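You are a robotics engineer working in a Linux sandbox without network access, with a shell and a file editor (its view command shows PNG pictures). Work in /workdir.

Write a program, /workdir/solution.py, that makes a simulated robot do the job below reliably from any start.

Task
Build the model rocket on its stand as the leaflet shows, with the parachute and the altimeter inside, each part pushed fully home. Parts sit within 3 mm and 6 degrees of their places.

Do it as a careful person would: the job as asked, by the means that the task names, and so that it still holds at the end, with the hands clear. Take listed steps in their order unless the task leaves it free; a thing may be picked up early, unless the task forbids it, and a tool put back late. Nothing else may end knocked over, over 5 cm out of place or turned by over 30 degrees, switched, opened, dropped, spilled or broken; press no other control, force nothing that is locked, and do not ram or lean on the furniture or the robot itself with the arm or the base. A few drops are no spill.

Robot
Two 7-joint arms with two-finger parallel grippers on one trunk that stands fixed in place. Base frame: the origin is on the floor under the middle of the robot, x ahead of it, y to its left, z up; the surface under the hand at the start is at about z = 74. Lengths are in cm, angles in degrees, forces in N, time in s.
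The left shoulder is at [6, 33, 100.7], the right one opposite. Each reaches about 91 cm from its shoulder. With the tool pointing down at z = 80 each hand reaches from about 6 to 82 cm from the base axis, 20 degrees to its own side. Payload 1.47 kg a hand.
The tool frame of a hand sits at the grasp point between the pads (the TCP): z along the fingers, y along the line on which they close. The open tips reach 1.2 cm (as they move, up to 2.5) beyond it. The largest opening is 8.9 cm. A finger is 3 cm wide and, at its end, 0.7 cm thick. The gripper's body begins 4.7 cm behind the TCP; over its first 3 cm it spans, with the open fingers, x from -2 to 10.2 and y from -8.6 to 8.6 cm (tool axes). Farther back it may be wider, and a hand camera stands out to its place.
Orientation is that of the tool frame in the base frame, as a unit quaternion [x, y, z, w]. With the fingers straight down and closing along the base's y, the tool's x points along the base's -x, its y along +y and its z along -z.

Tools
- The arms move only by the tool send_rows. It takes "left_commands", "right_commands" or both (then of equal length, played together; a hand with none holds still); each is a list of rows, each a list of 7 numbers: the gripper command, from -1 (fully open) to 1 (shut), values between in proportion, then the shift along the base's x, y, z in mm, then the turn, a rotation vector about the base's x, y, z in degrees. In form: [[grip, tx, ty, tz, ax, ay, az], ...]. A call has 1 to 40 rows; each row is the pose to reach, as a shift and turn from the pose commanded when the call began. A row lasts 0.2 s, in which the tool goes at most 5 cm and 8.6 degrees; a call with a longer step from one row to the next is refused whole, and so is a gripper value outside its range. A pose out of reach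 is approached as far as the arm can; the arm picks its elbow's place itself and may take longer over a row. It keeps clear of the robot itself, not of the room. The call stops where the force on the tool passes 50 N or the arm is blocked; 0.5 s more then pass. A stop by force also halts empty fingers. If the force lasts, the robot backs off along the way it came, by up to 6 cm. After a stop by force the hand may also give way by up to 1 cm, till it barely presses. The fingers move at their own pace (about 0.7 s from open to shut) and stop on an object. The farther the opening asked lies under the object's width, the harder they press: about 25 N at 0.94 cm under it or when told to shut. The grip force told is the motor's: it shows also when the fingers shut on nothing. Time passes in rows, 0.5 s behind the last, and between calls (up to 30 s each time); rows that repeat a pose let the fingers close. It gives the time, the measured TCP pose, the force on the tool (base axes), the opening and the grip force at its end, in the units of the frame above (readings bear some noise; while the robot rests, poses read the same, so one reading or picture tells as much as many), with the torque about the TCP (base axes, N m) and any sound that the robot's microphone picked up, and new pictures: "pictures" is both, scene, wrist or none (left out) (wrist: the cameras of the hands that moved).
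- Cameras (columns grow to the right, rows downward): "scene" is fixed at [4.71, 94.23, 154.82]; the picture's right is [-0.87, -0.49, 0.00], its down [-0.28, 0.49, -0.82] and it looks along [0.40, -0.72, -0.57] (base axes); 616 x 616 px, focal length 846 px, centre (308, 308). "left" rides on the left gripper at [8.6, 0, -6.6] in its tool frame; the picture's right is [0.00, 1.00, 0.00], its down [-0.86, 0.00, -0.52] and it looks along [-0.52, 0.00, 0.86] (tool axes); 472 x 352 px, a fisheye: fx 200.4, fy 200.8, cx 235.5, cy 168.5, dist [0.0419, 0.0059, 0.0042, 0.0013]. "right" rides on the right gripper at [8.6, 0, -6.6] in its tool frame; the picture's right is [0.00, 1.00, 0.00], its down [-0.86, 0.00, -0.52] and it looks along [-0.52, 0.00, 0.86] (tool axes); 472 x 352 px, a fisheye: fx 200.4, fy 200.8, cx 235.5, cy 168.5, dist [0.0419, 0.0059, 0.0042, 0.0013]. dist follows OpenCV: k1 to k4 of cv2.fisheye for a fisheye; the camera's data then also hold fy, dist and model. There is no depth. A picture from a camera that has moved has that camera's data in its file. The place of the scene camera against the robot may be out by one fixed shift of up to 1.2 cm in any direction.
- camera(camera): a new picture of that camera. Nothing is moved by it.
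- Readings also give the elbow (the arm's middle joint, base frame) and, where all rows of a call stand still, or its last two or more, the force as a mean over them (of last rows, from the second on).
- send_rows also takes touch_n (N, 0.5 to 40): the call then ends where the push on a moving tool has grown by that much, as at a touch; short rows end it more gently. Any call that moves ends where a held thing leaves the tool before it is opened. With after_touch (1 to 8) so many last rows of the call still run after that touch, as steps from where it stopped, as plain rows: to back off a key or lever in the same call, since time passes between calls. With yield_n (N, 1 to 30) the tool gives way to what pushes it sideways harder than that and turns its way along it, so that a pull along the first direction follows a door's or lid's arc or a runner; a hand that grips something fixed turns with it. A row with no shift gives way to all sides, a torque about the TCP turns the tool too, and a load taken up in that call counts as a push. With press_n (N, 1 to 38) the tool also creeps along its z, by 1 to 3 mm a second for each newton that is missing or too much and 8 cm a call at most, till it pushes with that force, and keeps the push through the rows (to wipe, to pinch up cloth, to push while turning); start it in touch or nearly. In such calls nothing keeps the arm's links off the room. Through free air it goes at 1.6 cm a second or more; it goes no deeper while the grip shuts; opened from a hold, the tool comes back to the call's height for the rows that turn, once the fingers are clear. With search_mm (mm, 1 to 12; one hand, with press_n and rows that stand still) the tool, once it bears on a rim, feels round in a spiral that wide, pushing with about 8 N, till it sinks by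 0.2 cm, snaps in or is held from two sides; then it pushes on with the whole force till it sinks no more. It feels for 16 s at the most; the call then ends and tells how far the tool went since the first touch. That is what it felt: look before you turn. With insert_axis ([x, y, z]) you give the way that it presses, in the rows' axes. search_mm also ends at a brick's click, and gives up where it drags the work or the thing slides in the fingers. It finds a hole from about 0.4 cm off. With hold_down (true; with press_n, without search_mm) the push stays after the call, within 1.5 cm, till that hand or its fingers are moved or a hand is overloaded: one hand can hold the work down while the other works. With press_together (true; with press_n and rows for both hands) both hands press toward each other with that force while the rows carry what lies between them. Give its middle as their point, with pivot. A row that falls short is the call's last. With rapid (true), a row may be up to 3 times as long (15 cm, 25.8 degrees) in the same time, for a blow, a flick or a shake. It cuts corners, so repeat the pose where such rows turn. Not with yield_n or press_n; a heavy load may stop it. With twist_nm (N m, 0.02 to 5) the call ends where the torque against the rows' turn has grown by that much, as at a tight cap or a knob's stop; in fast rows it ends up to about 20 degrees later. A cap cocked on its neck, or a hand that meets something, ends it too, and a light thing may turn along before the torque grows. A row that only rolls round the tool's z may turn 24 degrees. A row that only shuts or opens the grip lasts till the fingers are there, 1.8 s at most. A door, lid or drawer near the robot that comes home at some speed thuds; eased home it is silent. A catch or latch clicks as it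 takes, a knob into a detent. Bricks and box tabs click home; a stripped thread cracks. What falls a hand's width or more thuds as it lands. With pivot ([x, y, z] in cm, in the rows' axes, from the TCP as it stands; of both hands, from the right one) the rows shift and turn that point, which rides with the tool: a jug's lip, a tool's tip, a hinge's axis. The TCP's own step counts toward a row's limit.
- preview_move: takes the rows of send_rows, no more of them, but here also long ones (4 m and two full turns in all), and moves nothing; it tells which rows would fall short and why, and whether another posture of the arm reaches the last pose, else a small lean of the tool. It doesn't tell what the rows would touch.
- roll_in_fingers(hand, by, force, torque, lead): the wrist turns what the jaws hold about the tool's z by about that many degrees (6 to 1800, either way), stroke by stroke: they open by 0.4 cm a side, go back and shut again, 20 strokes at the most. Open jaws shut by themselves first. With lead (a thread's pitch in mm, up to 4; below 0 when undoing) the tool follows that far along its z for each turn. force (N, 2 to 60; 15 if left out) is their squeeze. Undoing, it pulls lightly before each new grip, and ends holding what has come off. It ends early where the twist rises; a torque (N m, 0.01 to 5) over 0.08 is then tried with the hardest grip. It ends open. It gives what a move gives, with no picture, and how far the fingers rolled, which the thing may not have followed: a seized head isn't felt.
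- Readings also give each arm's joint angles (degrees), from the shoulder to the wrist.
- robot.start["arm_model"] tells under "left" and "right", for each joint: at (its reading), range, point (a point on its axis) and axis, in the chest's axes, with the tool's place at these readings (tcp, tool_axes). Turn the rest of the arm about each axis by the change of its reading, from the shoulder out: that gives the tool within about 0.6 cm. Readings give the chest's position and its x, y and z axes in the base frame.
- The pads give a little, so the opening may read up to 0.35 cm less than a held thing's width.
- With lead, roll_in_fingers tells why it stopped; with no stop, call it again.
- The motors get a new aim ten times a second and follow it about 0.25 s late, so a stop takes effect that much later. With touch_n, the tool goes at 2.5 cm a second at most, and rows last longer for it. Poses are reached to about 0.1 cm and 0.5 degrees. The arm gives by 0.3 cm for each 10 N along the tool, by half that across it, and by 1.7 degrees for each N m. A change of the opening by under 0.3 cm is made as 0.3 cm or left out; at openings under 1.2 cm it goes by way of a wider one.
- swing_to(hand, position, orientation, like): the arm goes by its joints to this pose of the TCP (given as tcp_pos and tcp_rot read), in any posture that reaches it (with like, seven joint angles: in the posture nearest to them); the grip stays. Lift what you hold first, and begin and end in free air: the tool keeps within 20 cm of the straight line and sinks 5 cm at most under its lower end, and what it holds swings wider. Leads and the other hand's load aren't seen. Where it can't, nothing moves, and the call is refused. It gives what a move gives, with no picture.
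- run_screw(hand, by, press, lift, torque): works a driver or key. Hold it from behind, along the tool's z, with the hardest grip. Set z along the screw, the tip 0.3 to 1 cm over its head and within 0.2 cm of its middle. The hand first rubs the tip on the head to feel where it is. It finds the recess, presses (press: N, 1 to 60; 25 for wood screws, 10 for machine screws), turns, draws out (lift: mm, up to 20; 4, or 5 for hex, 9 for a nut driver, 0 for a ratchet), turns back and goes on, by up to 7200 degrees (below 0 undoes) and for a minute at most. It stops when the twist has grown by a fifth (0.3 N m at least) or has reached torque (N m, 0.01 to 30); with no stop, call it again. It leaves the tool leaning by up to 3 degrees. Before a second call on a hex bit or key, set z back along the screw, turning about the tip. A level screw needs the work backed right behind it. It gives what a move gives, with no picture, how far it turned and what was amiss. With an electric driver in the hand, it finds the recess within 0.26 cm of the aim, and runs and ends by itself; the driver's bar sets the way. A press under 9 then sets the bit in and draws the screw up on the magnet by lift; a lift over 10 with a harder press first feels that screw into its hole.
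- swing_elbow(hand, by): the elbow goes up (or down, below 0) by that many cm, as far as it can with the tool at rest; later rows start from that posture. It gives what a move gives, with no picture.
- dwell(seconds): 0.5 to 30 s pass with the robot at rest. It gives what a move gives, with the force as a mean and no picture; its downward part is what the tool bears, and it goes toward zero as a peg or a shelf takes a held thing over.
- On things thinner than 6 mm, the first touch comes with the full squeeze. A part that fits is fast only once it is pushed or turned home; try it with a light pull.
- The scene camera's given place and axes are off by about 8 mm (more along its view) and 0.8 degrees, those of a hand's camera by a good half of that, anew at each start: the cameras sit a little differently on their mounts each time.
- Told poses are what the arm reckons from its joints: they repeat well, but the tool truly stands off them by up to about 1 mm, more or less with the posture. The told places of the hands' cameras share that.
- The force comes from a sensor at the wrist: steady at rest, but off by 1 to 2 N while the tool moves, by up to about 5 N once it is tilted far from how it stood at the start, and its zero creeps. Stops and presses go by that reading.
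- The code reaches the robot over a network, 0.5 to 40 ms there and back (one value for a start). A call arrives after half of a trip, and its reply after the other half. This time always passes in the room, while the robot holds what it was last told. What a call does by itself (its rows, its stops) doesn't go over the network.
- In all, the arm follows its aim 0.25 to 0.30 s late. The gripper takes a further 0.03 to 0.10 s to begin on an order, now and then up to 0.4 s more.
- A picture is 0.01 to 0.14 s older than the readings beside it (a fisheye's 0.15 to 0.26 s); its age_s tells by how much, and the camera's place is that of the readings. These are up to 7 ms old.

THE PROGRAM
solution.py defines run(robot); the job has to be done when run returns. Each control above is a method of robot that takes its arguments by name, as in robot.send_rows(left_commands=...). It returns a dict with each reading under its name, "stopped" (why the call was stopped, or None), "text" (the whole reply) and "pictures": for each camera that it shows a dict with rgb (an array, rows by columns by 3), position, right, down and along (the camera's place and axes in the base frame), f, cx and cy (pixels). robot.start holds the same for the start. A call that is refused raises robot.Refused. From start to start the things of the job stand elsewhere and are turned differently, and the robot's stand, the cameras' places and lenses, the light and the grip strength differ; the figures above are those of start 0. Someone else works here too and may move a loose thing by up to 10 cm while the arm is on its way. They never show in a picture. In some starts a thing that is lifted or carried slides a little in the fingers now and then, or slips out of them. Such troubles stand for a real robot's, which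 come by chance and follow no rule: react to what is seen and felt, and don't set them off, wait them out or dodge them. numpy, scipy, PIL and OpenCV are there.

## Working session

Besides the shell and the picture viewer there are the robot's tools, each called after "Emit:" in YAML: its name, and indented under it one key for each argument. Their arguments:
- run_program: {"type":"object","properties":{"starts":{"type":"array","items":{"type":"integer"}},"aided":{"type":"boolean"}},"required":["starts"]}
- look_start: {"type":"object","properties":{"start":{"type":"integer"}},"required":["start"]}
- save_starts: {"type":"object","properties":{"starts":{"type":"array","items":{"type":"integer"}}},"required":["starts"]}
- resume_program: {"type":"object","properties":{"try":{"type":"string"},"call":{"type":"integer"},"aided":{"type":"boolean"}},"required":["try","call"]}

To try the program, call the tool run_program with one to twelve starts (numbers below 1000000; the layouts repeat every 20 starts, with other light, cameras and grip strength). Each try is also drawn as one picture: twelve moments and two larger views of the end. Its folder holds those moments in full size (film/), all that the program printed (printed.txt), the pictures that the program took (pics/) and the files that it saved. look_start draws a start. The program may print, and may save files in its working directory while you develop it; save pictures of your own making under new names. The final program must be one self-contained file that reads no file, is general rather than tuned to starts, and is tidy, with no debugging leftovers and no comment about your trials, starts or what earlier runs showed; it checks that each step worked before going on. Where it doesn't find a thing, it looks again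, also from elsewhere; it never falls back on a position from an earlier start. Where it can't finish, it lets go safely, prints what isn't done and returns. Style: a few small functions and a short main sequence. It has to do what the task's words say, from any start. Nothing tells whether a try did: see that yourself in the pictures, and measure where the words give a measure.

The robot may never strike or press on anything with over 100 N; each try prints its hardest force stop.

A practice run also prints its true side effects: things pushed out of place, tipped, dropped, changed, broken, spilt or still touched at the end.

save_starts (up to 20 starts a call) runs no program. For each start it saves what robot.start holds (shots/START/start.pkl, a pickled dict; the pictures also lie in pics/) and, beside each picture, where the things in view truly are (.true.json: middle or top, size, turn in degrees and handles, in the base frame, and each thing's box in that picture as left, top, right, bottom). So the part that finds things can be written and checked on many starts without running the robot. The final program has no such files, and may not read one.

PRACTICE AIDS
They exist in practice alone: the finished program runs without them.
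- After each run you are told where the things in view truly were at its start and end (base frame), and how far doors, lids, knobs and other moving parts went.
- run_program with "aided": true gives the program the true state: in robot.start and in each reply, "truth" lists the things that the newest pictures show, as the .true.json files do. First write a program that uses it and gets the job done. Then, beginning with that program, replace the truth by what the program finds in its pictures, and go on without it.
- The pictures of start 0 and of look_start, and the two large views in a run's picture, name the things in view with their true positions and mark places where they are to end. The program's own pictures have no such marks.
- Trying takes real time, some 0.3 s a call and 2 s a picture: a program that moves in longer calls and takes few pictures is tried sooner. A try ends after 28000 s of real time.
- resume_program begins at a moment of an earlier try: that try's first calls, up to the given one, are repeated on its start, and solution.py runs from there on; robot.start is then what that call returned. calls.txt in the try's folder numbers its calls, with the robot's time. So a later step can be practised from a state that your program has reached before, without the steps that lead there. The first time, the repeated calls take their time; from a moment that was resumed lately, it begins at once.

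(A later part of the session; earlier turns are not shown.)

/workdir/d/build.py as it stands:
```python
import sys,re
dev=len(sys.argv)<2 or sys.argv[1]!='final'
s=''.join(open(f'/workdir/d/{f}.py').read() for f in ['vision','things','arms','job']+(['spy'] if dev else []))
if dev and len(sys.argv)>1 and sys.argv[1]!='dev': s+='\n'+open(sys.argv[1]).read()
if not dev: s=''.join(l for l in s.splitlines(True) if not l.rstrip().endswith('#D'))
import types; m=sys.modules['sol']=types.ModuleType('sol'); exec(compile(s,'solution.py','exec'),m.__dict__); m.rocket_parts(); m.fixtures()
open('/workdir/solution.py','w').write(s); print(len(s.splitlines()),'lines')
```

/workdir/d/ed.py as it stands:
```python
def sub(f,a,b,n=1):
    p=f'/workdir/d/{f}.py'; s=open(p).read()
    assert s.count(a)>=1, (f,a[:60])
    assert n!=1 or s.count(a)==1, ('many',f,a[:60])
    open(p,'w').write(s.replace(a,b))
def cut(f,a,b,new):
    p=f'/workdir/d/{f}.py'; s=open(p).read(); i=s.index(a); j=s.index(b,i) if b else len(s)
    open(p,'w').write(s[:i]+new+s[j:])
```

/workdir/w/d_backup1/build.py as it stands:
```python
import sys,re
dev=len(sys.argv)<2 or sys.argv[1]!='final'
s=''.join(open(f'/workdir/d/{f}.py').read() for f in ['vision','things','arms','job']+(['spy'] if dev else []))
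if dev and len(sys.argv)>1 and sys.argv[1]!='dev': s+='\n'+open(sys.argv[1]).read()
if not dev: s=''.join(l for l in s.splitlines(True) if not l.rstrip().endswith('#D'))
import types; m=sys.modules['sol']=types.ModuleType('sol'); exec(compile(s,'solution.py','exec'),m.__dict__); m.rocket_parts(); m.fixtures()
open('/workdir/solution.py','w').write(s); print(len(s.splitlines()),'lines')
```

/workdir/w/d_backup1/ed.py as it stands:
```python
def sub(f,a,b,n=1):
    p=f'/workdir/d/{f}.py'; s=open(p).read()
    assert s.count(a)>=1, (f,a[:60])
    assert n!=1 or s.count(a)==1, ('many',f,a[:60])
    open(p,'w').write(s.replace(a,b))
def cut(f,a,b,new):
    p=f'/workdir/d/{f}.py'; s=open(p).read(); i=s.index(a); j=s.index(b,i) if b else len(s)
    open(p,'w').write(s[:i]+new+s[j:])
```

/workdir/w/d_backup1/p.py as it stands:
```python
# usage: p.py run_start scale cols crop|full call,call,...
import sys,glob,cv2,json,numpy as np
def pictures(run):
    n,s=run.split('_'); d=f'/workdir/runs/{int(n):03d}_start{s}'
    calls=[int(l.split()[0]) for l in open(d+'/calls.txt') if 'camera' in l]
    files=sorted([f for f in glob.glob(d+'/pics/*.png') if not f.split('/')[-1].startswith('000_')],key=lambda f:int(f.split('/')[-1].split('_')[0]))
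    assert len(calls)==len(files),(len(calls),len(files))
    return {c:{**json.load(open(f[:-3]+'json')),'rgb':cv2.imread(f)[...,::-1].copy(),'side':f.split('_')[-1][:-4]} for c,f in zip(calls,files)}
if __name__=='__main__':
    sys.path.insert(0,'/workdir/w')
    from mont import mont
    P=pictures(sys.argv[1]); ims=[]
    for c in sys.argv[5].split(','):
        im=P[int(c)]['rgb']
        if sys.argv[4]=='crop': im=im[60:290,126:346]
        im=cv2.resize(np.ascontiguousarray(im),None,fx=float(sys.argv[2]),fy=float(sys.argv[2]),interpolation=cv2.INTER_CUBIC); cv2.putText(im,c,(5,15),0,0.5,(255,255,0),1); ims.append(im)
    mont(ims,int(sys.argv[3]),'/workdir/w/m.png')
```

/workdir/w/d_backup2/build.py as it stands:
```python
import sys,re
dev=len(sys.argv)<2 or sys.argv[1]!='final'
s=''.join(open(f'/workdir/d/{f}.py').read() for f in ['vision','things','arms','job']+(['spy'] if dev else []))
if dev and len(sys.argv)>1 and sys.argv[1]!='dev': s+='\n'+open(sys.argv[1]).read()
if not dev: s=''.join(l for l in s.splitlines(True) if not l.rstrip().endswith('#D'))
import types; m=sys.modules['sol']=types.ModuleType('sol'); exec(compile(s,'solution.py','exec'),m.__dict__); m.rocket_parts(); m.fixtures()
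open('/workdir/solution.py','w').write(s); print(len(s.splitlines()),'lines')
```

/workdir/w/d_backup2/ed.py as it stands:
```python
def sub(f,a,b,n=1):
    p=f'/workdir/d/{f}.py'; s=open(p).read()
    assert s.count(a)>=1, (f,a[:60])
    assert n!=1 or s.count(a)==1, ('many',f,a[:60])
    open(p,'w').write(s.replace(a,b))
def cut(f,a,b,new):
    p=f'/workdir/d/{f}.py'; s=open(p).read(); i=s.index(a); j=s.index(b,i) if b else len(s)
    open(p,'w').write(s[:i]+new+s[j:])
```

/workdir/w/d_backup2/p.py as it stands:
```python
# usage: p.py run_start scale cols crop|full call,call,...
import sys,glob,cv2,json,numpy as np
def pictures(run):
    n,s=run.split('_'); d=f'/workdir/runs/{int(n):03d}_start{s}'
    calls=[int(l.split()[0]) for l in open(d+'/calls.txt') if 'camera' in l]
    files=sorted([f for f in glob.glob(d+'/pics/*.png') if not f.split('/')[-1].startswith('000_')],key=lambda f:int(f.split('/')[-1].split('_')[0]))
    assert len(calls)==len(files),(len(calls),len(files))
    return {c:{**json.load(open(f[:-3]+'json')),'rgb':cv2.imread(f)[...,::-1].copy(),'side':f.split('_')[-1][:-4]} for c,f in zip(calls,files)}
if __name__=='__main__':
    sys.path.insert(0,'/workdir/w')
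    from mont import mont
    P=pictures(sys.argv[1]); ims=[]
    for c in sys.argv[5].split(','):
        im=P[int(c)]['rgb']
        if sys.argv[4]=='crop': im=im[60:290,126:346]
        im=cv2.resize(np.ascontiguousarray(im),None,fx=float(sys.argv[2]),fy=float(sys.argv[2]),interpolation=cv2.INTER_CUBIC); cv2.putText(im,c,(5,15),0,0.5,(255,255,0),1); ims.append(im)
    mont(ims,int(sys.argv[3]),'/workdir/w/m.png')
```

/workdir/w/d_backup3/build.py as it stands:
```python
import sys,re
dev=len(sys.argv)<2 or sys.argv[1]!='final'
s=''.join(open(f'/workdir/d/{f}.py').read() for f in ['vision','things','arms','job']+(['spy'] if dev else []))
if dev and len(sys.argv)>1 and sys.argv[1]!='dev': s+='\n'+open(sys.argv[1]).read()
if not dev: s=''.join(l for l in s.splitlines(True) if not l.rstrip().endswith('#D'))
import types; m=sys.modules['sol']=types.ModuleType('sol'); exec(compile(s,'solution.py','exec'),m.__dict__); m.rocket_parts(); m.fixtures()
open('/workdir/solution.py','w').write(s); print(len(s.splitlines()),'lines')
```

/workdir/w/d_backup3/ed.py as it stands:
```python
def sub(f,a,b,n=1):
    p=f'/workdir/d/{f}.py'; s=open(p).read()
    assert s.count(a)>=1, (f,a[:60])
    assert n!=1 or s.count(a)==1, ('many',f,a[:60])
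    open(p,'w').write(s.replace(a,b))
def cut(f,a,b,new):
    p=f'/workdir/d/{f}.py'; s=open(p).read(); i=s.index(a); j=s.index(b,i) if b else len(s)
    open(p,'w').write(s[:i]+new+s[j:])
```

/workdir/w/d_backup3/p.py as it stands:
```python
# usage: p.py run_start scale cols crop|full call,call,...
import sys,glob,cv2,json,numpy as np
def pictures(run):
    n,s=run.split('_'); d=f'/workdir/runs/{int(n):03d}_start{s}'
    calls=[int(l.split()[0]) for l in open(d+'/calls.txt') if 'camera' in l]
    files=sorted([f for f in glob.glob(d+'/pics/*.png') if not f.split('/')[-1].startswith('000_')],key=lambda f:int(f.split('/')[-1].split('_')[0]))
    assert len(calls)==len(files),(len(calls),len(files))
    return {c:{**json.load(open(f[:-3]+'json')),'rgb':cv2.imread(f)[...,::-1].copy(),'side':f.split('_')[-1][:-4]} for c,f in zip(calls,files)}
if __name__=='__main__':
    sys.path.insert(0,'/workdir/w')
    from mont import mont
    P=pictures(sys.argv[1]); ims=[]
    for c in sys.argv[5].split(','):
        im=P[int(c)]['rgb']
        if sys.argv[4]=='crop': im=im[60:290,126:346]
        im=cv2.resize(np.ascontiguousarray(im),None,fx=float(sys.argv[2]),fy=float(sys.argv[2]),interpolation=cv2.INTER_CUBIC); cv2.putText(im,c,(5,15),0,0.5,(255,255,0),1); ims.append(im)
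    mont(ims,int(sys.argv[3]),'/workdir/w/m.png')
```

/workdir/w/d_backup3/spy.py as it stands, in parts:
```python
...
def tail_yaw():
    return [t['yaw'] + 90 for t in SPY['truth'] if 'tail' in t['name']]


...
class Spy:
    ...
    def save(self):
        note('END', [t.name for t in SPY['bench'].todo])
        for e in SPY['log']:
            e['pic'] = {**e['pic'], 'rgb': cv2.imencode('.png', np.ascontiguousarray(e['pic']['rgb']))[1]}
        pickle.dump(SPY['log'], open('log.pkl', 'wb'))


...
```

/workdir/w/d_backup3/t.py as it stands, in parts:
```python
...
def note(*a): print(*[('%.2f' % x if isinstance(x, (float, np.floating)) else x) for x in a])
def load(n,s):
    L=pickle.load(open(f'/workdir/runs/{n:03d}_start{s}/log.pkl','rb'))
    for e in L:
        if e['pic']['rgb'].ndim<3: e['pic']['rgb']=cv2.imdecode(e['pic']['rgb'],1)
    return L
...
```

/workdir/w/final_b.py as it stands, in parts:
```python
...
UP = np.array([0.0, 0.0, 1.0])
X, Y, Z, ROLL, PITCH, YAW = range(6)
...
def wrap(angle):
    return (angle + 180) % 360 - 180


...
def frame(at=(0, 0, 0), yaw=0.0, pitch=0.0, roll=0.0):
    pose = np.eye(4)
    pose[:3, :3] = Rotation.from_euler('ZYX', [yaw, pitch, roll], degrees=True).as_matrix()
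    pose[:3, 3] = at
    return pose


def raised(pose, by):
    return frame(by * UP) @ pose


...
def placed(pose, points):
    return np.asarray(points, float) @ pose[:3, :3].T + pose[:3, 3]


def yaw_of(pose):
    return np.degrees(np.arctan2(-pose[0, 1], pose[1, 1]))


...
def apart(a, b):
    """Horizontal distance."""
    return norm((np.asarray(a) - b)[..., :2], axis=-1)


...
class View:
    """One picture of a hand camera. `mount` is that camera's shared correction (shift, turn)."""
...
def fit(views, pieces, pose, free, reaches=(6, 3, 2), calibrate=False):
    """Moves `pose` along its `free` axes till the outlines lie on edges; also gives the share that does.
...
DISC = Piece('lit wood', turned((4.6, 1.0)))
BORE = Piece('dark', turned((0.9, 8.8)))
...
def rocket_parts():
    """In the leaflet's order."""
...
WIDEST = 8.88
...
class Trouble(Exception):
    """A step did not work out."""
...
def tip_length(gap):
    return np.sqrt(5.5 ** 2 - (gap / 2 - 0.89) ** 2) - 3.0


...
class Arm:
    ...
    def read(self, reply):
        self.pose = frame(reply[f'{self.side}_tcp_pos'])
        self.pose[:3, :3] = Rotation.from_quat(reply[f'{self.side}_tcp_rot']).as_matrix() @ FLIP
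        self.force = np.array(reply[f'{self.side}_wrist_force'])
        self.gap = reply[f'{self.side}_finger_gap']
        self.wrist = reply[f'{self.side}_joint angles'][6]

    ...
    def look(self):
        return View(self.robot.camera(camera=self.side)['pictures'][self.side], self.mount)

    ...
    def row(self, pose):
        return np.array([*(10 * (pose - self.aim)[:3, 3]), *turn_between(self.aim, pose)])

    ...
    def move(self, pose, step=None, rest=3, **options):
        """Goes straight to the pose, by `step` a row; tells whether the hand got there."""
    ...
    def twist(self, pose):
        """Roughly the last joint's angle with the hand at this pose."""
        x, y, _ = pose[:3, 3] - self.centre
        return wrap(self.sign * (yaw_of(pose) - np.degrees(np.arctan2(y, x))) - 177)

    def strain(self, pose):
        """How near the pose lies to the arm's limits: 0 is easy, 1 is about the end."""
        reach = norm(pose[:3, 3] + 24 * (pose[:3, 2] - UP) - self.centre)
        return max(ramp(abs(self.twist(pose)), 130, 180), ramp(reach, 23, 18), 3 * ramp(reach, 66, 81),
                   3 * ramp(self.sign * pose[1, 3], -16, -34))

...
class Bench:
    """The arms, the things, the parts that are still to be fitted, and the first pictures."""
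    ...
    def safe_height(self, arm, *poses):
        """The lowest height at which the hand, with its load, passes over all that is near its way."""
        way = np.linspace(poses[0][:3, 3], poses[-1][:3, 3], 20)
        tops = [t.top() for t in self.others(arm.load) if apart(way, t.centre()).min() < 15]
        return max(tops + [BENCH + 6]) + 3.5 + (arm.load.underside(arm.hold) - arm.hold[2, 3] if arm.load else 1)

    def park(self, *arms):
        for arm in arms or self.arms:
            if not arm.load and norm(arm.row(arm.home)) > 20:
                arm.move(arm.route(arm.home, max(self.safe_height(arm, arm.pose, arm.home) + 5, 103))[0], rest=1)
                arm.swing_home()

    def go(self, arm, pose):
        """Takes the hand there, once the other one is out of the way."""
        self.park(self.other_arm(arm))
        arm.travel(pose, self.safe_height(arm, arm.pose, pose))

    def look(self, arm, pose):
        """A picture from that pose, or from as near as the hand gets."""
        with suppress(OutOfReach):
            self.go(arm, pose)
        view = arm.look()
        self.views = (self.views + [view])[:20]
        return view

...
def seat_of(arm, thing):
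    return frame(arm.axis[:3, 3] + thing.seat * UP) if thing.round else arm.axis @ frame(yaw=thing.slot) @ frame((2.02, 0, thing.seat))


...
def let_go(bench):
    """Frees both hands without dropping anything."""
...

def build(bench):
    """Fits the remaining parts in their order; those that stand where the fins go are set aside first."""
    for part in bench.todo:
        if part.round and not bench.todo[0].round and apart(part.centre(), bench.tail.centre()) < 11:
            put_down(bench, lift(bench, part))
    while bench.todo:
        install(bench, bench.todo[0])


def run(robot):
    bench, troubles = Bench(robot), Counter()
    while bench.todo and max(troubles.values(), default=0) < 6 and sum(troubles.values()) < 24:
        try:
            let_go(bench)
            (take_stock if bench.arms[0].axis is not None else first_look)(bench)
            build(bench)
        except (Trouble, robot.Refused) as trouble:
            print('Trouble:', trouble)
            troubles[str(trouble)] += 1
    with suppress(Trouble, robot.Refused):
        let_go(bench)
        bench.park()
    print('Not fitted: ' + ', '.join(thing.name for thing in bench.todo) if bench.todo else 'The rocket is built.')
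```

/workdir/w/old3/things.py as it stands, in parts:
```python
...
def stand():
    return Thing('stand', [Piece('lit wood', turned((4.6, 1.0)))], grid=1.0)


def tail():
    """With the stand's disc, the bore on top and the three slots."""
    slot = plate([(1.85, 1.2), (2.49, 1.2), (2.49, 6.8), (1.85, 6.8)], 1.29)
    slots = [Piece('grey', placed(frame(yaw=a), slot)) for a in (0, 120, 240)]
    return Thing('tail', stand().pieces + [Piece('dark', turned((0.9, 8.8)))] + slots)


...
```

```bash
cd /workdir && python3 - <<'E'
import sys; sys.path.insert(0,'d')
from ed import *
sub('job','''def build(bench):
''','''def skew(bench, fin):
    """How far a fitted fin is turned from its direction, seen from above."""
    arm = min(bench.arms, key=lambda arm: apart(arm.pose[:3, 3], bench.tail.pose[:3, 3]))
    seat = seat_of(arm, fin)
    view = bench.look(arm, frame((*placed(seat, (8, 0, 0))[:2], bench.safe_height(arm, seat)), 30 * arm.sign) @ frame((5, 0, 0)))
    fits = [fit([view], fin.pieces, seat @ frame(yaw=yaw), [YAW], (4, 2)) for yaw in range(-15, 16, 5)]
    pose, share = max(fits, key=lambda result: result[1])
    note('skew', fin.name, wrap(yaw_of(pose) - yaw_of(seat)), share, [(t['centre'], t['yaw']) for t in SPY['truth'] if t['name'] == 'rocket fin'], tail_yaw())  #D
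    if share < 0.3:
        raise Trouble(f'the {fin.name} is not seen in its place')
    return wrap(yaw_of(pose) - yaw_of(seat))


def push_in_line(bench, fin, side):
    """Pushes the fin's tip from that side (1 or -1) to where it belongs, with the edge of the shut fingers."""
    hands = [frame((5.2, 1.7 * side, 0.7), pitch=15) @ frame(tip_length(0) * UP, yaw) for yaw in (90, -90)]
    options = [(arm, seat_of(arm, fin) @ hand) for arm in bench.arms for hand in hands]
    arm, hand = min(options, key=lambda option: option[0].strain(option[1]) + abs(option[0].twist(option[1])) / 1000)
    beside = frame(2.2 * side * fin.pose[:3, 1]) @ hand
    arm.opening = 0
    bench.go(arm, beside)
    arm.move(hand, step=0.15, touch_n=6)
    note('pushed', arm.side, arm.force, arm.row(hand))  #D
    arm.move(beside, step=1)
    arm.move(raised(beside, bench.safe_height(arm, beside) - beside[2, 3]))
    arm.opening = WIDEST


def straighten_fins(bench):
    """A knock can leave a fin askew in its slot, or turn the whole rocket."""
    for arm in bench.arms:
        arm.axis = frame(arm.axis[:3, 3], yaw_of(bench.tail.pose))
    for fin in bench.parts[:3]:
        if abs(angle := skew(bench, fin)) > 3.8:
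            push_in_line(bench, fin, np.sign(angle))
            raise Trouble(f'the {fin.name} was askew')


def build(bench):
''')
cut('job','def run(robot):','','''def run(robot):
    robot = Spy(robot)  #D
    bench, troubles, done = Bench(robot), Counter(), False
    SPY['bench'] = bench  #D
    while not done and max(troubles.values(), default=0) < 6 and sum(troubles.values()) < 24:
        try:
            let_go(bench)
            if bench.todo:
                (take_stock if bench.arms[0].axis is not None else first_look)(bench)
                build(bench)
            straighten_fins(bench)
            done = True
        except (Trouble, robot.Refused) as trouble:
            print('Trouble:', trouble)
            note('TROUBLE', trouble)  #D
            troubles[str(trouble)] += 1
            if str(trouble) == 'enough': break  #D
        except Exception: note('TROUBLE', traceback.format_exc()); break  #D
    with suppress(Trouble, robot.Refused):
        let_go(bench)
        bench.park()
    undone = [f'fitting the {thing.name}' for thing in bench.todo] + ['straightening the fins']
    print('The rocket is built.' if done else 'Not done: ' + ', '.join(undone))
    robot.save()  #D
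''')
E
cat > d/x10.py <<'E'

import builtins
def print(*a, **k):
    if 'file' in k: builtins.print(*a, **k)
_init = Bench.__init__
def __init(self, robot):
    _init(self, robot)
    for arm in self.arms:
        arm.mount[:] = {'right': [-0.18, -0.13, -0.43, 0.13, -0.04, -0.63], 'left': [-0.24, 0.41, -0.41, -0.26, 0.08, 0.42]}[arm.side]
        arm.axis = frame({'right': (42.81, -10.87, 74), 'left': (42.93, -11, 74)}[arm.side])
    self.stand.pose = self.tail.pose = self.arms[0].axis
    for t in self.parts: t.pose = seat_of(self.arms[0], t)
    self.todo[:] = []
Bench.__init__ = __init
E
python3 d/build.py d/x10.py
```

```text
1272 lines
```

Emit:
resume_program:
  try: "046_start307"
  call: 719
  aided: true

```text
start 307: the program ran to its end; ended at 1254 s after 26 calls; force stops 0; side effects: none; picture: runs/047_start307/film.png
truly, at the start (base frame, cm): rocket fin middle [28.9, 8.3, 77.3], turned 2.0 degrees; rocket fin middle [29.0, 3.8, 77.3], turned 2.0 degrees; rocket fin middle [29.1, -0.7, 77.3], turned 2.0 degrees; white body tube middle [44.2, -34.5, 78.5], turned 120.0 degrees; packed parachute middle [31.1, -10.0, 76.4], turned 28.0 degrees; blue coupler middle [49.8, -13.4, 75.7], turned -159.0 degrees; rocket altimeter middle [56.7, 22.3, 75.7], turned 112.0 degrees; clear payload tube middle [28.5, -30.5, 76.8], turned -78.0 degrees; red nose cone middle [44.0, 6.7, 77.8], turned -174.0 degrees; folded teal t-shirt middle [38.8, 39.8, 77.1], turned -89.0 degrees; rocket tail middle [43.1, -11.0, 79.0], turned -90.0 degrees; folded teal t-shirt middle [39.1, 40.2, 75.0], turned -91.0 degrees; fin holder middle [28.9, 3.8, 74.9], turned -88.0 degrees; rocket leaflet middle [70.3, -10.5, 87.3], turned -83.0 degrees
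truly, at the end (base frame, cm): rocket fin middle [40.3, -15.1, 78.2], turned -122.0 degrees; rocket fin middle [40.5, -6.7, 78.2], turned 121.0 degrees; rocket fin middle [47.7, -11.1, 78.2], turned -2.0 degrees; white body tube middle [42.8, -11.0, 85.3], turned 163.0 degrees; packed parachute middle [42.9, -11.1, 85.2], turned -4.0 degrees; blue coupler middle [42.8, -11.0, 90.3], turned -93.0 degrees; rocket altimeter middle [42.9, -11.1, 92.7], turned -44.0 degrees; clear payload tube middle [42.8, -11.0, 93.8], turned -46.0 degrees; red nose cone middle [42.8, -11.0, 99.2], turned 173.0 degrees; folded teal t-shirt middle [38.8, 39.8, 77.1], turned -89.0 degrees
```

```bash
cd /workdir && cat runs/047_start307/out.txt | sed 's/array//g' | cut -c1-220 | head -50
```

```text
   3   0  1218 skew fin 1 -2.19 0.80 [([40.3, -15.1, 78.2], -122.0), ([40.9, -6.6, 78.3], 110.0), ([47.7, -11.1, 78.2], -2.0)] [-2.0]
   6   1  1222 skew fin 2 -11.42 0.80 [([40.3, -15.1, 78.2], -122.0), ([40.9, -6.6, 78.3], 110.0), ([47.7, -11.1, 78.2], -2.0)] [-2.0]
  11   1  1234 pushed right [ 0.5  1.3 -1.1] [0. 0. 0. 0. 0. 0.]
  13   1  1238 TROUBLE the fin 2 was askew
  18   2  1245 skew fin 1 -2.36 0.74 [([40.3, -15.1, 78.2], -122.0), ([40.5, -6.7, 78.2], 121.0), ([47.7, -11.1, 78.2], -2.0)] [-2.0]
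  21   3  1248 skew fin 2 -0.97 0.77 [([40.3, -15.1, 78.2], -122.0), ([40.5, -6.7, 78.2], 121.0), ([47.7, -11.1, 78.2], -2.0)] [-2.0]
  24   4  1251 skew fin 3 -2.45 0.80 [([40.3, -15.1, 78.2], -122.0), ([40.5, -6.7, 78.2], 121.0), ([47.7, -11.1, 78.2], -2.0)] [-2.0]
  26   4  1254 END []
```

```bash
cd /workdir && cat > d/mk10.py <<'E'
# usage: mk10.py RUN_START x y SIDE -> d/x10.py : finished rocket; skews all the fins first
import sys; sys.path.insert(0,'/workdir/d')
from p import pictures
P=pictures(sys.argv[1]); ax=(float(sys.argv[2]),float(sys.argv[3]),74); SIDE=int(sys.argv[4])
exec(open('/workdir/d/t.py').read())
M={'left':np.zeros(6),'right':np.zeros(6)}; A={}; ks=sorted(P)
for side,sel in (('right',ks[6:13]),('left',ks[13:20])):
    V=[View(P[k],M[side]) for k in sel]
    pose,_=fit(V,[DISC],frame(ax),[X,Y],(16,8),calibrate=True); pose,sh=fit(V,[DISC,BORE],pose,[X,Y],calibrate=True); print(side,sh,pose[:3,3]); A[side]=pose[:3,3].tolist()
M={k:v.tolist() for k,v in M.items()}
open('/workdir/d/x10.py','w').write(f'''
import builtins
def print(*a, **k):
    if 'file' in k: builtins.print(*a, **k)
_init = Bench.__init__
def __init(self, robot):
    _init(self, robot)
    SPY['bench'] = self
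    for arm in self.arms:
        arm.mount[:] = {M}[arm.side]; arm.axis = frame({A}[arm.side])
    self.stand.pose = self.tail.pose = self.arms[0].axis
    for t in self.parts: t.pose = seat_of(self.arms[0], t)
    self.todo[:] = []
    for fin in self.parts[:3]:
        fin.slot -= 7 * {SIDE}
        push_in_line(self, fin, {SIDE})
        fin.slot += 7 * {SIDE}
Bench.__init__ = __init
''')
E
python3 d/mk10.py 46_300 52.8 4 1 && python3 d/build.py d/x10.py; tail -1 runs/046_start300/calls.txt; for s in 205 206 208 210 212 213 214 215 216 217 218; do echo -n "$s: "; tail -1 runs/040_start$s/calls.txt; done; grep -h -o '"name": "rocket tail", "centre": \[[^]]*\]' -r shots/*/pics/000_scene.true.json 2>/dev/null | head -3; ls shots | head -30 | tr '\n' ' '
```

```text
right 0.9135371179039301 [52.61  4.08 74.  ]
left 0.9133448873483535 [52.85  4.12 74.  ]
1276 lines
613 1024.9 s swing_to
205: 530 827.6 s swing_to
206: 637 1028.0 s swing_to
208: 639 971.8 s swing_to
210: 489 776.0 s swing_to
212: 478 744.0 s swing_to
213: 513 798.5 s swing_to
214: 527 833.1 s swing_to
215: 527 830.5 s swing_to
216: 687 1045.8 s swing_to
217: 554 885.2 s swing_to
218: 812 1229.8 s swing_to
"name": "rocket tail", "centre": [53.1, 4.0, 79.0]
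"name": "rocket tail", "centre": [43.1, 4.0, 79.0]
"name": "rocket tail", "centre": [48.1, -11.0, 79.0]
0 1 10 11 12 13 14 15 16 17 18 19 2 3 4 5 6 7 8 9 
```

Emit:
resume_program:
  try: "046_start300"
  call: 613
  aided: true

```text
start 300: the program ran to its end; ended at 1121 s after 59 calls; force stops 0; side effects: none; picture: runs/048_start300/film.png
truly, at the start (base frame, cm): rocket fin middle [54.6, 33.2, 77.3], turned -1.0 degrees; rocket fin middle [54.5, 28.7, 77.3], turned -1.0 degrees; rocket fin middle [54.5, 24.2, 77.3], turned -1.0 degrees; white body tube middle [64.9, 8.5, 78.5], turned 90.0 degrees; packed parachute middle [57.6, -4.2, 76.4], turned -96.0 degrees; blue coupler middle [41.5, -1.3, 75.7], turned 0.0 degrees; rocket altimeter middle [59.5, 11.6, 75.7], turned 178.0 degrees; clear payload tube middle [53.8, -16.8, 76.8], turned -74.0 degrees; red nose cone middle [47.5, 15.8, 77.8], turned -16.0 degrees; fin holder middle [54.4, 28.7, 74.9], turned -91.0 degrees; folded teal t-shirt middle [48.8, 54.8, 77.1], turned -89.0 degrees; rocket tail middle [53.1, 4.0, 79.0], turned -90.0 degrees; folded teal t-shirt middle [49.1, 55.2, 75.0], turned -91.0 degrees
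truly, at the end (base frame, cm): rocket fin middle [50.0, 0.1, 78.3], turned -129.0 degrees; rocket fin middle [50.7, 8.4, 78.3], turned 112.0 degrees; rocket fin middle [57.6, 4.1, 78.2], turned 2.0 degrees; white body tube middle [52.7, 4.0, 85.3], turned 79.0 degrees; blue coupler middle [52.8, 4.0, 90.3], turned -93.0 degrees; rocket altimeter middle [52.7, 4.0, 92.7], turned 133.0 degrees; clear payload tube middle [52.8, 4.0, 93.8], turned -55.0 degrees; red nose cone middle [52.8, 4.0, 99.2], turned -27.0 degrees; folded teal t-shirt middle [48.8, 54.8, 77.1], turned -89.0 degrees; folded teal t-shirt middle [49.1, 55.2, 75.0], turned -91.0 degrees; fin holder middle [54.5, 29.1, 74.9], turned -89.0 degrees
```

```bash
cd /workdir && cat runs/048_start300/out.txt | sed 's/array//g' | cut -c1-200 | head -50
```

```text
   2  -1  1029    >> send_rows ['left hand out of reach, approached as far as the arm can: row 2 (row 2: the arm is stretched; short by 0.0 cm and 8.0 degrees)']
   2  -1  1029    short left [ 60.85   7.06 107.6 ] 83.00 [ 0.9  -0.46  0.3  -1.12 -7.54  0.12]
   4  -1  1036 pushed left [ 0.3 -0.8 -0.1] [ 0.08 -0.14  0.14  0.04  0.01  0.01]
   6  -1  1040    >> send_rows ['left hand out of reach, approached as far as the arm can: row 7 (row 7: the arm is stretched; short by 2.5 cm and 0.0 degrees)']
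   6  -1  1040    short left [ 60.85   7.06 107.6 ] 83.00 [ -1.7    0.44 -60.6    0.05  -0.03  -0.04]
   7  -1  1041    >> send_rows ['left hand out of reach, approached as far as the arm can: row 1 (row 1: the arm is stretched; short by 3.4 cm and 0.0 degrees)']
   7  -1  1041    short left [ 59.93   7.46 112.6 ] 82.98 [   6.34   -3.07 -108.4     0.      0.      0.  ]
  12  -1  1055 pushed right [0.3 0.3 0.1] [-0.04  0.2  -0.02 -0.04 -0.01 -0.01]
  20  -1  1078 pushed left [ 0.2  0.2 -0.4] [ 0.27  0.09 -0.02  0.04  0.01  0.07]
  25  -1  1088    >> send_rows ['left hand out of reach, approached as far as the arm can: row 2 (row 2: the arm is stretched; short by 2.3 cm and 0.0 degrees)']
  25  -1  1088    short left [ 67.2    6.62 107.6 ] 30.00 [-20.83   8.45  -0.9   -0.08  -0.14   0.13]
  26   0  1088 skew fin 1 -6.85 0.87 [([49.9, 0.2, 78.3], -130.0), ([50.7, 8.4, 78.3], 112.0), ([57.5, 3.7, 78.3], -7.0)] [-1.0]
  29   0  1093    >> send_rows ['left hand out of reach, approached as far as the arm can: row 1 (row 1: the arm is stretched; short by 0.0 cm and 3.0 degrees)']
  29   0  1093    short left [ 59.58   0.9  107.6 ] 90.00 [ -0.5   -0.07   0.7   -0.09 -10.87  -0.07]
  31   0  1100 pushed left [-0.1 -0.5  0.1] [ 0.   -0.22  0.06 -0.04 -0.01 -0.06]
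  33   0  1103    >> send_rows ['left hand out of reach, approached as far as the arm can: row 5 (row 5: the arm is stretched; short by 2.0 cm and 0.0 degrees)']
  33   0  1103    short left [ 60.7    0.22 107.6 ] 90.00 [  -0.61   -0.15 -127.9    -0.1    -0.13   -0.15]
  33   0  1103 TROUBLE the fin 1 was askew
  34   0  1105    >> send_rows ['left hand out of reach, approached as far as the arm can: row 1 (row 1: the arm is stretched; short by 2.2 cm and 0.0 degrees)']
  34   0  1105    short left [ 59.56   0.86 107.6 ] 89.82 [   7.42   -3.99 -118.8     0.08    0.24   -0.01]
  35   1  1105 skew fin 1 0.57 0.68 [([50.0, 0.1, 78.3], -129.0), ([50.7, 8.4, 78.3], 112.0), ([57.6, 4.1, 78.2], 2.0)] [-1.0]
  36   1  1106    >> send_rows ['left hand out of reach, approached as far as the arm can: row 1 (row 1: the arm is stretched; short by 3.1 cm and 0.0 degrees)']
  36   1  1106    short left [ 59.58   0.89 107.6 ] 89.83 [   3.82   -3.53 -109.6     0.16   -0.     -0.02]
  37   2  1106 skew fin 2 2.49 0.15 [([50.0, 0.1, 78.3], -129.0), ([50.7, 8.4, 78.3], 112.0), ([57.6, 4.1, 78.2], 2.0)] [-1.0]
  37   2  1106 TROUBLE the fin 2 is not seen in its place
  38   2  1107    >> send_rows ['left hand out of reach, approached as far as the arm can: row 1 (row 1: the arm is stretched; short by 3.2 cm and 0.0 degrees)']
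  38   2  1107    short left [ 59.52   0.8  107.6 ] 89.86 [   3.76   -1.63 -105.9    -0.16    0.      0.02]
  39   3  1107 skew fin 1 0.40 0.65 [([50.0, 0.1, 78.3], -129.0), ([50.7, 8.4, 78.3], 112.0), ([57.6, 4.1, 78.2], 2.0)] [-1.0]
  40   3  1108    >> send_rows ['left hand out of reach, approached as far as the arm can: row 1 (row 1: the arm is stretched; short by 3.1 cm and 0.0 degrees)']
  40   3  1108    short left [ 59.55   0.85 107.6 ] 89.83 [   2.18   -1.59 -102.      0.      0.      0.  ]
  41   4  1108 skew fin 2 -10.83 0.11 [([50.0, 0.1, 78.3], -129.0), ([50.7, 8.4, 78.3], 112.0), ([57.6, 4.1, 78.2], 2.0)] [-1.0]
  41   4  1108 TROUBLE the fin 2 is not seen in its place
  42   4  1109    >> send_rows ['left hand out of reach, approached as far as the arm can: row 1 (row 1: the arm is stretched; short by 3.0 cm and 0.0 degrees)']
  42   4  1109    short left [ 59.54   0.83 107.6 ] 89.83 [  0.71  -0.99 -97.9    0.     0.     0.  ]
  43   5  1109 skew fin 1 2.40 0.75 [([50.0, 0.1, 78.3], -129.0), ([50.7, 8.4, 78.3], 112.0), ([57.6, 4.1, 78.2], 2.0)] [-1.0]
  44   5  1110    >> send_rows ['left hand out of reach, approached as far as the arm can: row 1 (row 1: the arm is stretched; short by 2.9 cm and 0.0 degrees)']
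  44   5  1110    short left [ 59.51   0.79 107.6 ] 89.83 [  0.16  -0.78 -94.1   -0.08  -0.24   0.01]
  45   6  1110 skew fin 2 -18.09 0.15 [([50.0, 0.1, 78.3], -129.0), ([50.7, 8.4, 78.3], 112.0), ([57.6, 4.1, 78.2], 2.0)] [-1.0]
  45   6  1110 TROUBLE the fin 2 is not seen in its place
  46   6  1111    >> send_rows ['left hand out of reach, approached as far as the arm can: row 1 (row 1: the arm is stretched; short by 2.8 cm and 0.0 degrees)']
  46   6  1111    short left [ 59.48   0.74 107.6 ] 89.82 [ -0.64   0.12 -90.7    0.     0.     0.  ]
  47   7  1111 skew fin 1 1.34 0.69 [([50.0, 0.1, 78.3], -129.0), ([50.7, 8.4, 78.3], 112.0), ([57.6, 4.1, 78.2], 2.0)] [-1.0]
  48   7  1112    >> send_rows ['left hand out of reach, approached as far as the arm can: row 1 (row 1: the arm is stretched; short by 2.7 cm and 0.0 degrees)']
  48   7  1112    short left [ 59.42   0.75 107.6 ] 89.82 [ -0.8   0.7 -87.7   0.    0.    0. ]
  49   8  1112 skew fin 2 -14.61 0.09 [([50.0, 0.1, 78.3], -129.0), ([50.7, 8.4, 78.3], 112.0), ([57.6, 4.1, 78.2], 2.0)] [-1.0]
  49   8  1112 TROUBLE the fin 2 is not seen in its place
  50   8  1113    >> send_rows ['left hand out of reach, approached as far as the arm can: row 1 (row 1: the arm is stretched; short by 2.6 cm and 0.0 degrees)']
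  50   8  1113    short left [ 59.34   0.82 107.6 ] 89.82 [ -0.9    0.5  -84.3    0.41  -0.25   0.03]
  51   9  1113 skew fin 1 1.06 0.74 [([50.0, 0.1, 78.3], -129.0), ([50.7, 8.4, 78.3], 112.0), ([57.6, 4.1, 78.2], 2.0)] [-1.0]
  52   9  1114    >> send_rows ['left hand out of reach, approached as far as the arm can: row 1 (row 1: the arm is stretched; short by 2.4 cm and 0.0 degrees)']
```

```bash
cd /workdir && python3 - <<'E'
import sys; sys.path.insert(0,'d')
from ed import *
sub('job',"bench.safe_height(arm, seat)), 30 * arm.sign) @ frame((5, 0, 0)))","bench.safe_height(arm, seat)), 160 * arm.sign) @ frame((6, 0, 0)))")
cut('job','def push_in_line(','def build(bench):','''def push_in_line(bench, fin, turn, side):
    """Pushes the fin's tip from that side (1 or -1) till the fin has that turn, with the edge of the shut fingers."""
    def path(arm, yaw):
        return [seat_of(arm, fin) @ frame(yaw=turn) @ frame((5.2, side * y, z), pitch=lean) @ frame(tip_length(0) * UP, yaw)
                for y, z, lean in ((17, 7, 0), (4, 7, 15), (4, 0.7, 15), (1.7, 0.7, 15))]
    options = [(arm, path(arm, yaw)) for arm in bench.arms for yaw in (90, -90)]
    arm, (outside, above, beside, end) = min(options, key=lambda option: sum(map(option[0].strain, option[1])))
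    arm.opening = 0
    bench.go(arm, outside)
    if arm.move(above, step=2) and arm.move(beside, step=1):
        arm.move(end, step=0.15, touch_n=6)
        note('pushed', fin.name, side, arm.side, yaw_of(end), arm.force, arm.row(end))  #D
        arm.move(beside, step=1)
    arm.move(above)
    arm.move(outside, step=2)
    arm.opening = WIDEST


def straighten_fins(bench):
    """A knock can leave a fin askew in its slot: each must agree with the other two."""
    skews = [skew(bench, fin) for fin in bench.parts[:3]]
    usual = np.median(skews)
    for fin, angle in zip(bench.parts, skews):
        if abs(angle - usual) > 4:
            push_in_line(bench, fin, usual, np.sign(angle - usual))
            raise Trouble(f'the {fin.name} was askew')


''')
s=open('d/mk10.py').read()
i=s.index('    for fin in self.parts[:3]:'); j=s.index("Bench.__init__ = __init\n''')")
s=s[:i]+'''    for fin, side in [(fin, side) for side in (1, -1) for fin in self.parts[:3]]:
        push_in_line(self, fin, -10 * side, side)
        for _ in range(3):
            try: straighten_fins(self); break
            except Trouble as t: note('TROUBLE', t)
'''+s[j:]
open('d/mk10.py','w').write(s)
E
python3 d/mk10.py 46_300 52.8 4 1 && python3 d/build.py d/x10.py; python3 - <<'E'
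import json,glob
for s in range(20):
    for t in json.load(open(f'/workdir/shots/{s}/pics/000_right.true.json')) + json.load(open(f'/workdir/shots/{s}/pics/000_left.true.json')):
        if t['name']=='rocket tail': print(s,t['centre'],end='; '); break
E
```

```text
right 0.9135371179039301 [52.61  4.08 74.  ]
left 0.9133448873483535 [52.85  4.12 74.  ]
1280 linesTraceback (most recent call last):
  File "<stdin>", line 3, in <module>
TypeError: unsupported operand type(s) for +: 'dict' and 'dict'
```

Emit:
resume_program:
  try: "046_start300"
  call: 613
  aided: true

```text
start 300: the program crashed; ended at 1256 s after 121 calls; force stops 0; side effects: none; picture: runs/049_start300/film.png
truly, at the start (base frame, cm): rocket fin middle [54.6, 33.2, 77.3], turned -1.0 degrees; rocket fin middle [54.5, 28.7, 77.3], turned -1.0 degrees; rocket fin middle [54.5, 24.2, 77.3], turned -1.0 degrees; white body tube middle [64.9, 8.5, 78.5], turned 90.0 degrees; packed parachute middle [57.6, -4.2, 76.4], turned -96.0 degrees; blue coupler middle [41.5, -1.3, 75.7], turned 0.0 degrees; rocket altimeter middle [59.5, 11.6, 75.7], turned 178.0 degrees; clear payload tube middle [53.8, -16.8, 76.8], turned -74.0 degrees; red nose cone middle [47.5, 15.8, 77.8], turned -16.0 degrees; fin holder middle [54.4, 28.7, 74.9], turned -91.0 degrees; folded teal t-shirt middle [48.8, 54.8, 77.1], turned -89.0 degrees; rocket tail middle [53.1, 4.0, 79.0], turned -90.0 degrees; folded teal t-shirt middle [49.1, 55.2, 75.0], turned -91.0 degrees
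truly, at the end (base frame, cm): rocket fin middle [50.2, 0.0, 78.2], turned -122.0 degrees; rocket fin middle [50.6, 8.3, 78.2], turned 117.0 degrees; rocket fin middle [57.6, 3.9, 78.2], turned -1.0 degrees; white body tube middle [52.8, 4.0, 85.3], turned 78.0 degrees; blue coupler middle [52.8, 4.0, 90.3], turned -94.0 degrees; rocket altimeter middle [52.8, 4.0, 92.7], turned 132.0 degrees; clear payload tube middle [52.8, 4.0, 93.8], turned -55.0 degrees; red nose cone middle [52.8, 4.0, 99.2], turned -27.0 degrees; rocket tail middle [53.1, 4.0, 79.0], turned -93.0 degrees; rocket leaflet middle [83.7, -1.8, 87.3], turned -85.0 degrees; fin holder middle [54.5, 29.1, 74.9], turned -89.0 degrees
Traceback (most recent call last):
  File "solution.py", line 1151, in run
    bench, troubles, done = Bench(robot), Counter(), False
                            ~~~~~^^^^^^^
  File "solution.py", line 1276, in __init
    push_in_line(self, fin, -10 * side, side)
    ~~~~~~~~~~~~^^^^^^^^^^^^^^^^^^^^^^^^^^^^^
  File "solution.py", line 1120, in push_in_line
    bench.go(arm, outside)
    ~~~~~~~~^^^^^^^^^^^^^^
  File "solution.py", line 587, in go
    arm.travel(pose, self.safe_height(arm, arm.pose, pose))
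    ~~~~~~~~~~^^^^^^^^^^^^^^^^^^^^^^^^^^^^^^^^^^^^^^^^^^^^^
  File "solution.py", line 552, in travel
    raise OutOfReach(f'the {self.side} arm does not get there')
<run_path>.OutOfReach: the left arm does not get there
```

```bash
cd /workdir && cat > d/sk.py <<'E'
import sys,re
row=[]
for l in open(sys.argv[1]+'/out.txt'):
    m=re.search(r'skew fin (\d) (\S+) (\S+) (.*)',l)
    if m:
        row.append(f'{m[2]}({m[3]})')
        if m[1]=='3': print('   skews',*row,'true',re.findall(r'\], (\S+?)\)',m[4].replace('array','')),m[4].split()[-1]); row=[]
    else: print(l.rstrip()[:170])
E
python3 d/sk.py runs/049_start300 | head -70
```

```text
   5  -1  1040 pushed fin 1 1 left 80.00 [ 0.3 -0.4 -0.7] [-0.37  0.11 -0.06  0.01  0.06  0.03]
   skews -9.29(0.80) 0.74(0.85) -1.70(0.69) true ['-120.0', '120.0', '-9.0'] [0.0]
  26   2  1082 pushed fin 1 -1.00 right 88.30 [ 0.1 -0.6  0.6] [-0.01  0.03 -0.1  -0.03  0.15  0.04]
  29   2  1088 TROUBLE the fin 1 was askew
   skews -1.72(0.82) 0.77(0.66) -1.52(0.71) true ['-120.0', '120.0', '-1.0'] [0.0]
  47   5  1121 pushed fin 2 1 left -160.00 [ 0.  -0.3 -0.1] [ 0.01  0.2  -0.1   0.02  0.02  0.  ]
   skews -1.63(0.81) -10.68(0.87) -2.85(0.67) true ['-121.0', '109.0', '0.0'] [-3.0]
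  65   8  1155 pushed fin 2 -1.00 left -152.85 [-0.1 -0.6 -0.2] [ 0.02 -0.06  0.06 -0.03 -0.04 -0.01]
  68   8  1160 TROUBLE the fin 2 was askew
   skews -2.15(0.78) -3.52(0.87) -2.84(0.69) true ['-121.0', '118.0', '0.0'] [-3.0]
  85  11  1193 pushed fin 3 1 right -40.00 [-0.9  0.5  0.5] [-0.13 -0.1   0.06 -0.01  0.03 -0.05]
   skews -3.49(0.67) -3.67(0.83) -12.03(0.62) true ['-131.0', '117.0', '-1.0'] [-3.0]
 106  14  1231 pushed fin 3 -1.00 left 146.33 [ 0.4 -0.4  0.1] [ 0.03 -0.01 -0.06  0.01  0.05  0.  ]
 109  14  1237 TROUBLE the fin 3 was askew
   skews -1.92(0.82) -3.62(0.85) -3.93(0.65) true ['-122.0', '117.0', '-1.0'] [-3.0]
 121  17  1256    >> send_rows ['left hand out of reach, approached as far as the arm can: row 7 (row 7: the arm is stretched; short by 1.3 cm and 0.0 degrees)']
 121  17  1256    short left [ 62.95 -11.71  85.13] 100.00 [-4.96  4.84 10.72 -0.06 -0.25 -0.18]
```

```bash
cd /workdir && grep -n "arm.mount\[" d/x10.py | cut -c1-600; cat > d/t34.py <<'E'
import sys,re; sys.path.insert(0,'/workdir/d')
from p import pictures
exec(open('/workdir/d/t.py').read())
l=[l for l in open('/workdir/d/x10.py') if 'arm.mount[' in l][0]
M=eval(re.search(r'= (\{.*?\})',l)[1]); A=eval(re.search(r'frame\((\{.*?\})',l)[1])
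import json,cv2
fs=sorted(glob.glob('/workdir/runs/049_start300/pics/*.png'),key=lambda f:int(f.split('/')[-1].split('_')[0]))
fs=[f for f in fs if not f.split('/')[-1].startswith('000')][-18:]
parts=rocket_parts(); fin=parts[0]
for i,f in enumerate(fs):
    side=f.split('_')[-1][:-4]; v=View({**json.load(open(f[:-3]+'json')),'rgb':cv2.imread(f)[...,::-1].copy()},np.array(M[side]))
    out=[]
    for mode in (0,1):
        ax=frame(A[side]); sh=0
        if mode: ax,sh=fit([v],[DISC],ax,[X,Y],(3,2))
        seat=ax@frame(yaw=120*(i%3))@frame((2.02,0,1.7))
        p,s=max((fit([v],fin.pieces,seat@frame(yaw=y),[YAW],(4,2)) for y in range(-15,16,5)),key=lambda r:r[1])
        out.append('%6.1f (%.2f) disc %.2f %s'%(wrap(yaw_of(p)-yaw_of(seat)),s,sh,(ax[:2,3]-A[side][:2])))
    print(i%3+1,side,*out)
E
python3 d/t34.py
```

```text
10:        arm.mount[:] = {'left': [-0.05792577754895384, 0.15971548971840843, 0.4767803686386561, 0.2594671755730262, -0.13212847507872028, -0.26052753045175897], 'right': [0.011521367084403263, 0.08519091688434337, 0.18581265563193375, 0.5322950815123868, 0.27709478069632726, 0.5358107354683185]}[arm.side]; arm.axis = frame({'right': [52.61145503490385, 4.081000616005832, 74.0], 'left': [52.85287381078843, 4.124723740137406, 74.0]}[arm.side])
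1 left   -9.3 (0.80) disc 0.00 [0. 0.]   -9.5 (0.85) disc 0.57 [-0.07  0.03]
2 left    0.7 (0.85) disc 0.00 [0. 0.]    0.6 (0.85) disc 0.65 [-0.01 -0.  ]
3 left   -1.7 (0.69) disc 0.00 [0. 0.]   -3.1 (0.70) disc 0.66 [ 0.09 -0.01]
1 right   -1.7 (0.82) disc 0.00 [0. 0.]   -1.5 (0.82) disc 0.58 [-0.04 -0.02]
2 right    0.8 (0.66) disc 0.00 [0. 0.]    0.8 (0.72) disc 0.62 [-0.02  0.04]
3 right   -1.5 (0.71) disc 0.00 [0. 0.]   -2.2 (0.69) disc 0.60 [ 0.   -0.08]
1 left   -1.6 (0.81) disc 0.00 [0. 0.]   -2.0 (0.78) disc 0.59 [-0.03  0.03]
2 left  -10.7 (0.87) disc 0.00 [0. 0.]  -11.3 (0.87) disc 0.63 [-0.02 -0.07]
3 left   -2.8 (0.67) disc 0.00 [0. 0.]   -3.1 (0.67) disc 0.63 [-0.   -0.04]
1 left   -2.1 (0.78) disc 0.00 [0. 0.]   -2.1 (0.78) disc 0.57 [-0.12  0.  ]
2 left   -3.5 (0.87) disc 0.00 [0. 0.]   -4.1 (0.87) disc 0.64 [-0.03 -0.02]
3 left   -2.8 (0.69) disc 0.00 [0. 0.]   -3.4 (0.65) disc 0.66 [ 0.03 -0.01]
1 right   -3.5 (0.67) disc 0.00 [0. 0.]   -2.6 (0.75) disc 0.61 [ 0.02 -0.07]
2 right   -3.7 (0.83) disc 0.00 [0. 0.]   -3.3 (0.83) disc 0.62 [-0.01  0.05]
3 right  -12.0 (0.62) disc 0.00 [0. 0.]  -12.9 (0.62) disc 0.61 [-0.02 -0.12]
1 left   -1.9 (0.82) disc 0.00 [0. 0.]   -2.8 (0.72) disc 0.58 [-0.05  0.09]
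2 left   -3.6 (0.85) disc 0.00 [0. 0.]   -4.2 (0.85) disc 0.64 [-0.05  0.02]
3 left   -3.9 (0.65) disc 0.00 [0. 0.]   -4.8 (0.57) disc 0.63 [ 0.06 -0.02]
```

```bash
cd /workdir && python3 - <<'E'
import sys; sys.path.insert(0,'d')
from ed import *
sub('job',"((17, 7, 0), (4, 7, 15)","((15, 7, 0), (4, 7, 15)")
sub('job',"key=lambda option: sum(map(option[0].strain, option[1])))","key=lambda option: max(map(option[0].strain, option[1])))")
s=open('d/mk10.py').read()
s=s.replace("        push_in_line(self, fin, -10 * side, side)\n","        try: push_in_line(self, fin, -10 * side, side)\n        except Trouble as t: note('TROUBLE harness', t); let_go(self)\n")
open('d/mk10.py','w').write(s)
E
for s in $(seq 0 19); do echo -n "$s $(grep -h -o '"name": "rocket tail", "centre": \[[^]]*\]' shots/$s/pics/*.true.json | head -1 | sed 's/.*centre"://'); "; done
```

```text
0  [53.1, 4.0, 79.0]; 1  [43.1, 4.0, 79.0]; 2  [43.1, -1.0, 79.0]; 3  [48.1, -11.0, 79.0]; 4  [43.1, -6.0, 79.0]; 5  [48.1, -1.0, 79.0]; 6  [48.1, -1.0, 79.0]; 7  [43.1, -11.0, 79.0]; 8  [43.1, -1.0, 79.0]; 9  [43.1, -1.0, 79.0]; 10  [48.1, -11.0, 79.0]; 11  [48.1, -6.0, 79.0]; 12  [43.1, -1.0, 79.0]; 13  [48.1, -11.0, 79.0]; 14  [53.1, -1.0, 79.0]; 15  [48.1, -1.0, 79.0]; 16  [48.1, -11.0, 79.0]; 17  [43.1, -16.0, 79.0]; 18  [48.1, -1.0, 79.0]; 19  [53.1, -1.0, 79.0]; 
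```

```bash
cd /workdir && python3 d/mk10.py 40_214 52.8 -1 1 && python3 d/build.py d/x10.py
```

```text
right 0.9006050129645635 [52.68 -1.1  74.  ]
left 0.8991071428571429 [52.74 -0.92 74.  ]
1281 lines
```

Emit:
resume_program:
  try: "040_start214"
  call: 527
  aided: true

```text
start 214: the program ran to its end; ended at 1278 s after 245 calls; force stops 0; side effects: none; picture: runs/050_start214/film.png
truly, at the start (base frame, cm): rocket fin middle [45.3, 26.9, 77.3], turned -2.0 degrees; rocket fin middle [45.2, 22.4, 77.3], turned -2.0 degrees; rocket fin middle [45.1, 17.9, 77.3], turned -2.0 degrees; white body tube middle [41.5, -0.8, 78.5], turned -45.0 degrees; packed parachute middle [56.0, 10.6, 76.4], turned 149.0 degrees; blue coupler middle [47.9, -15.8, 75.7], turned 133.0 degrees; rocket altimeter middle [68.6, -13.1, 75.7], turned 27.0 degrees; clear payload tube middle [61.9, -4.8, 76.8], turned -19.0 degrees; red nose cone middle [55.7, -15.3, 77.8], turned 56.0 degrees; fin holder middle [45.1, 22.4, 74.9], turned -92.0 degrees; rocket tail middle [53.1, -1.0, 79.0], turned -90.0 degrees; folded teal t-shirt middle [48.8, 49.8, 77.1], turned -89.0 degrees; folded teal t-shirt middle [49.1, 50.2, 75.0], turned -91.0 degrees
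truly, at the end (base frame, cm): rocket fin middle [50.5, -5.3, 78.2], turned -118.0 degrees; rocket fin middle [50.3, 3.1, 78.2], turned 121.0 degrees; rocket fin middle [57.6, -0.9, 78.2], turned 1.0 degrees; white body tube middle [52.8, -1.1, 85.3], turned -51.0 degrees; blue coupler middle [52.7, -1.1, 90.3], turned 126.0 degrees; rocket altimeter middle [52.7, -1.1, 92.7], turned 49.0 degrees; clear payload tube middle [52.7, -1.1, 93.8], turned -10.0 degrees; red nose cone middle [52.6, -1.2, 99.2], turned 73.0 degrees; folded teal t-shirt middle [48.8, 49.8, 77.1], turned -89.0 degrees; folded teal t-shirt middle [49.1, 50.2, 75.0], turned -91.0 degrees
```

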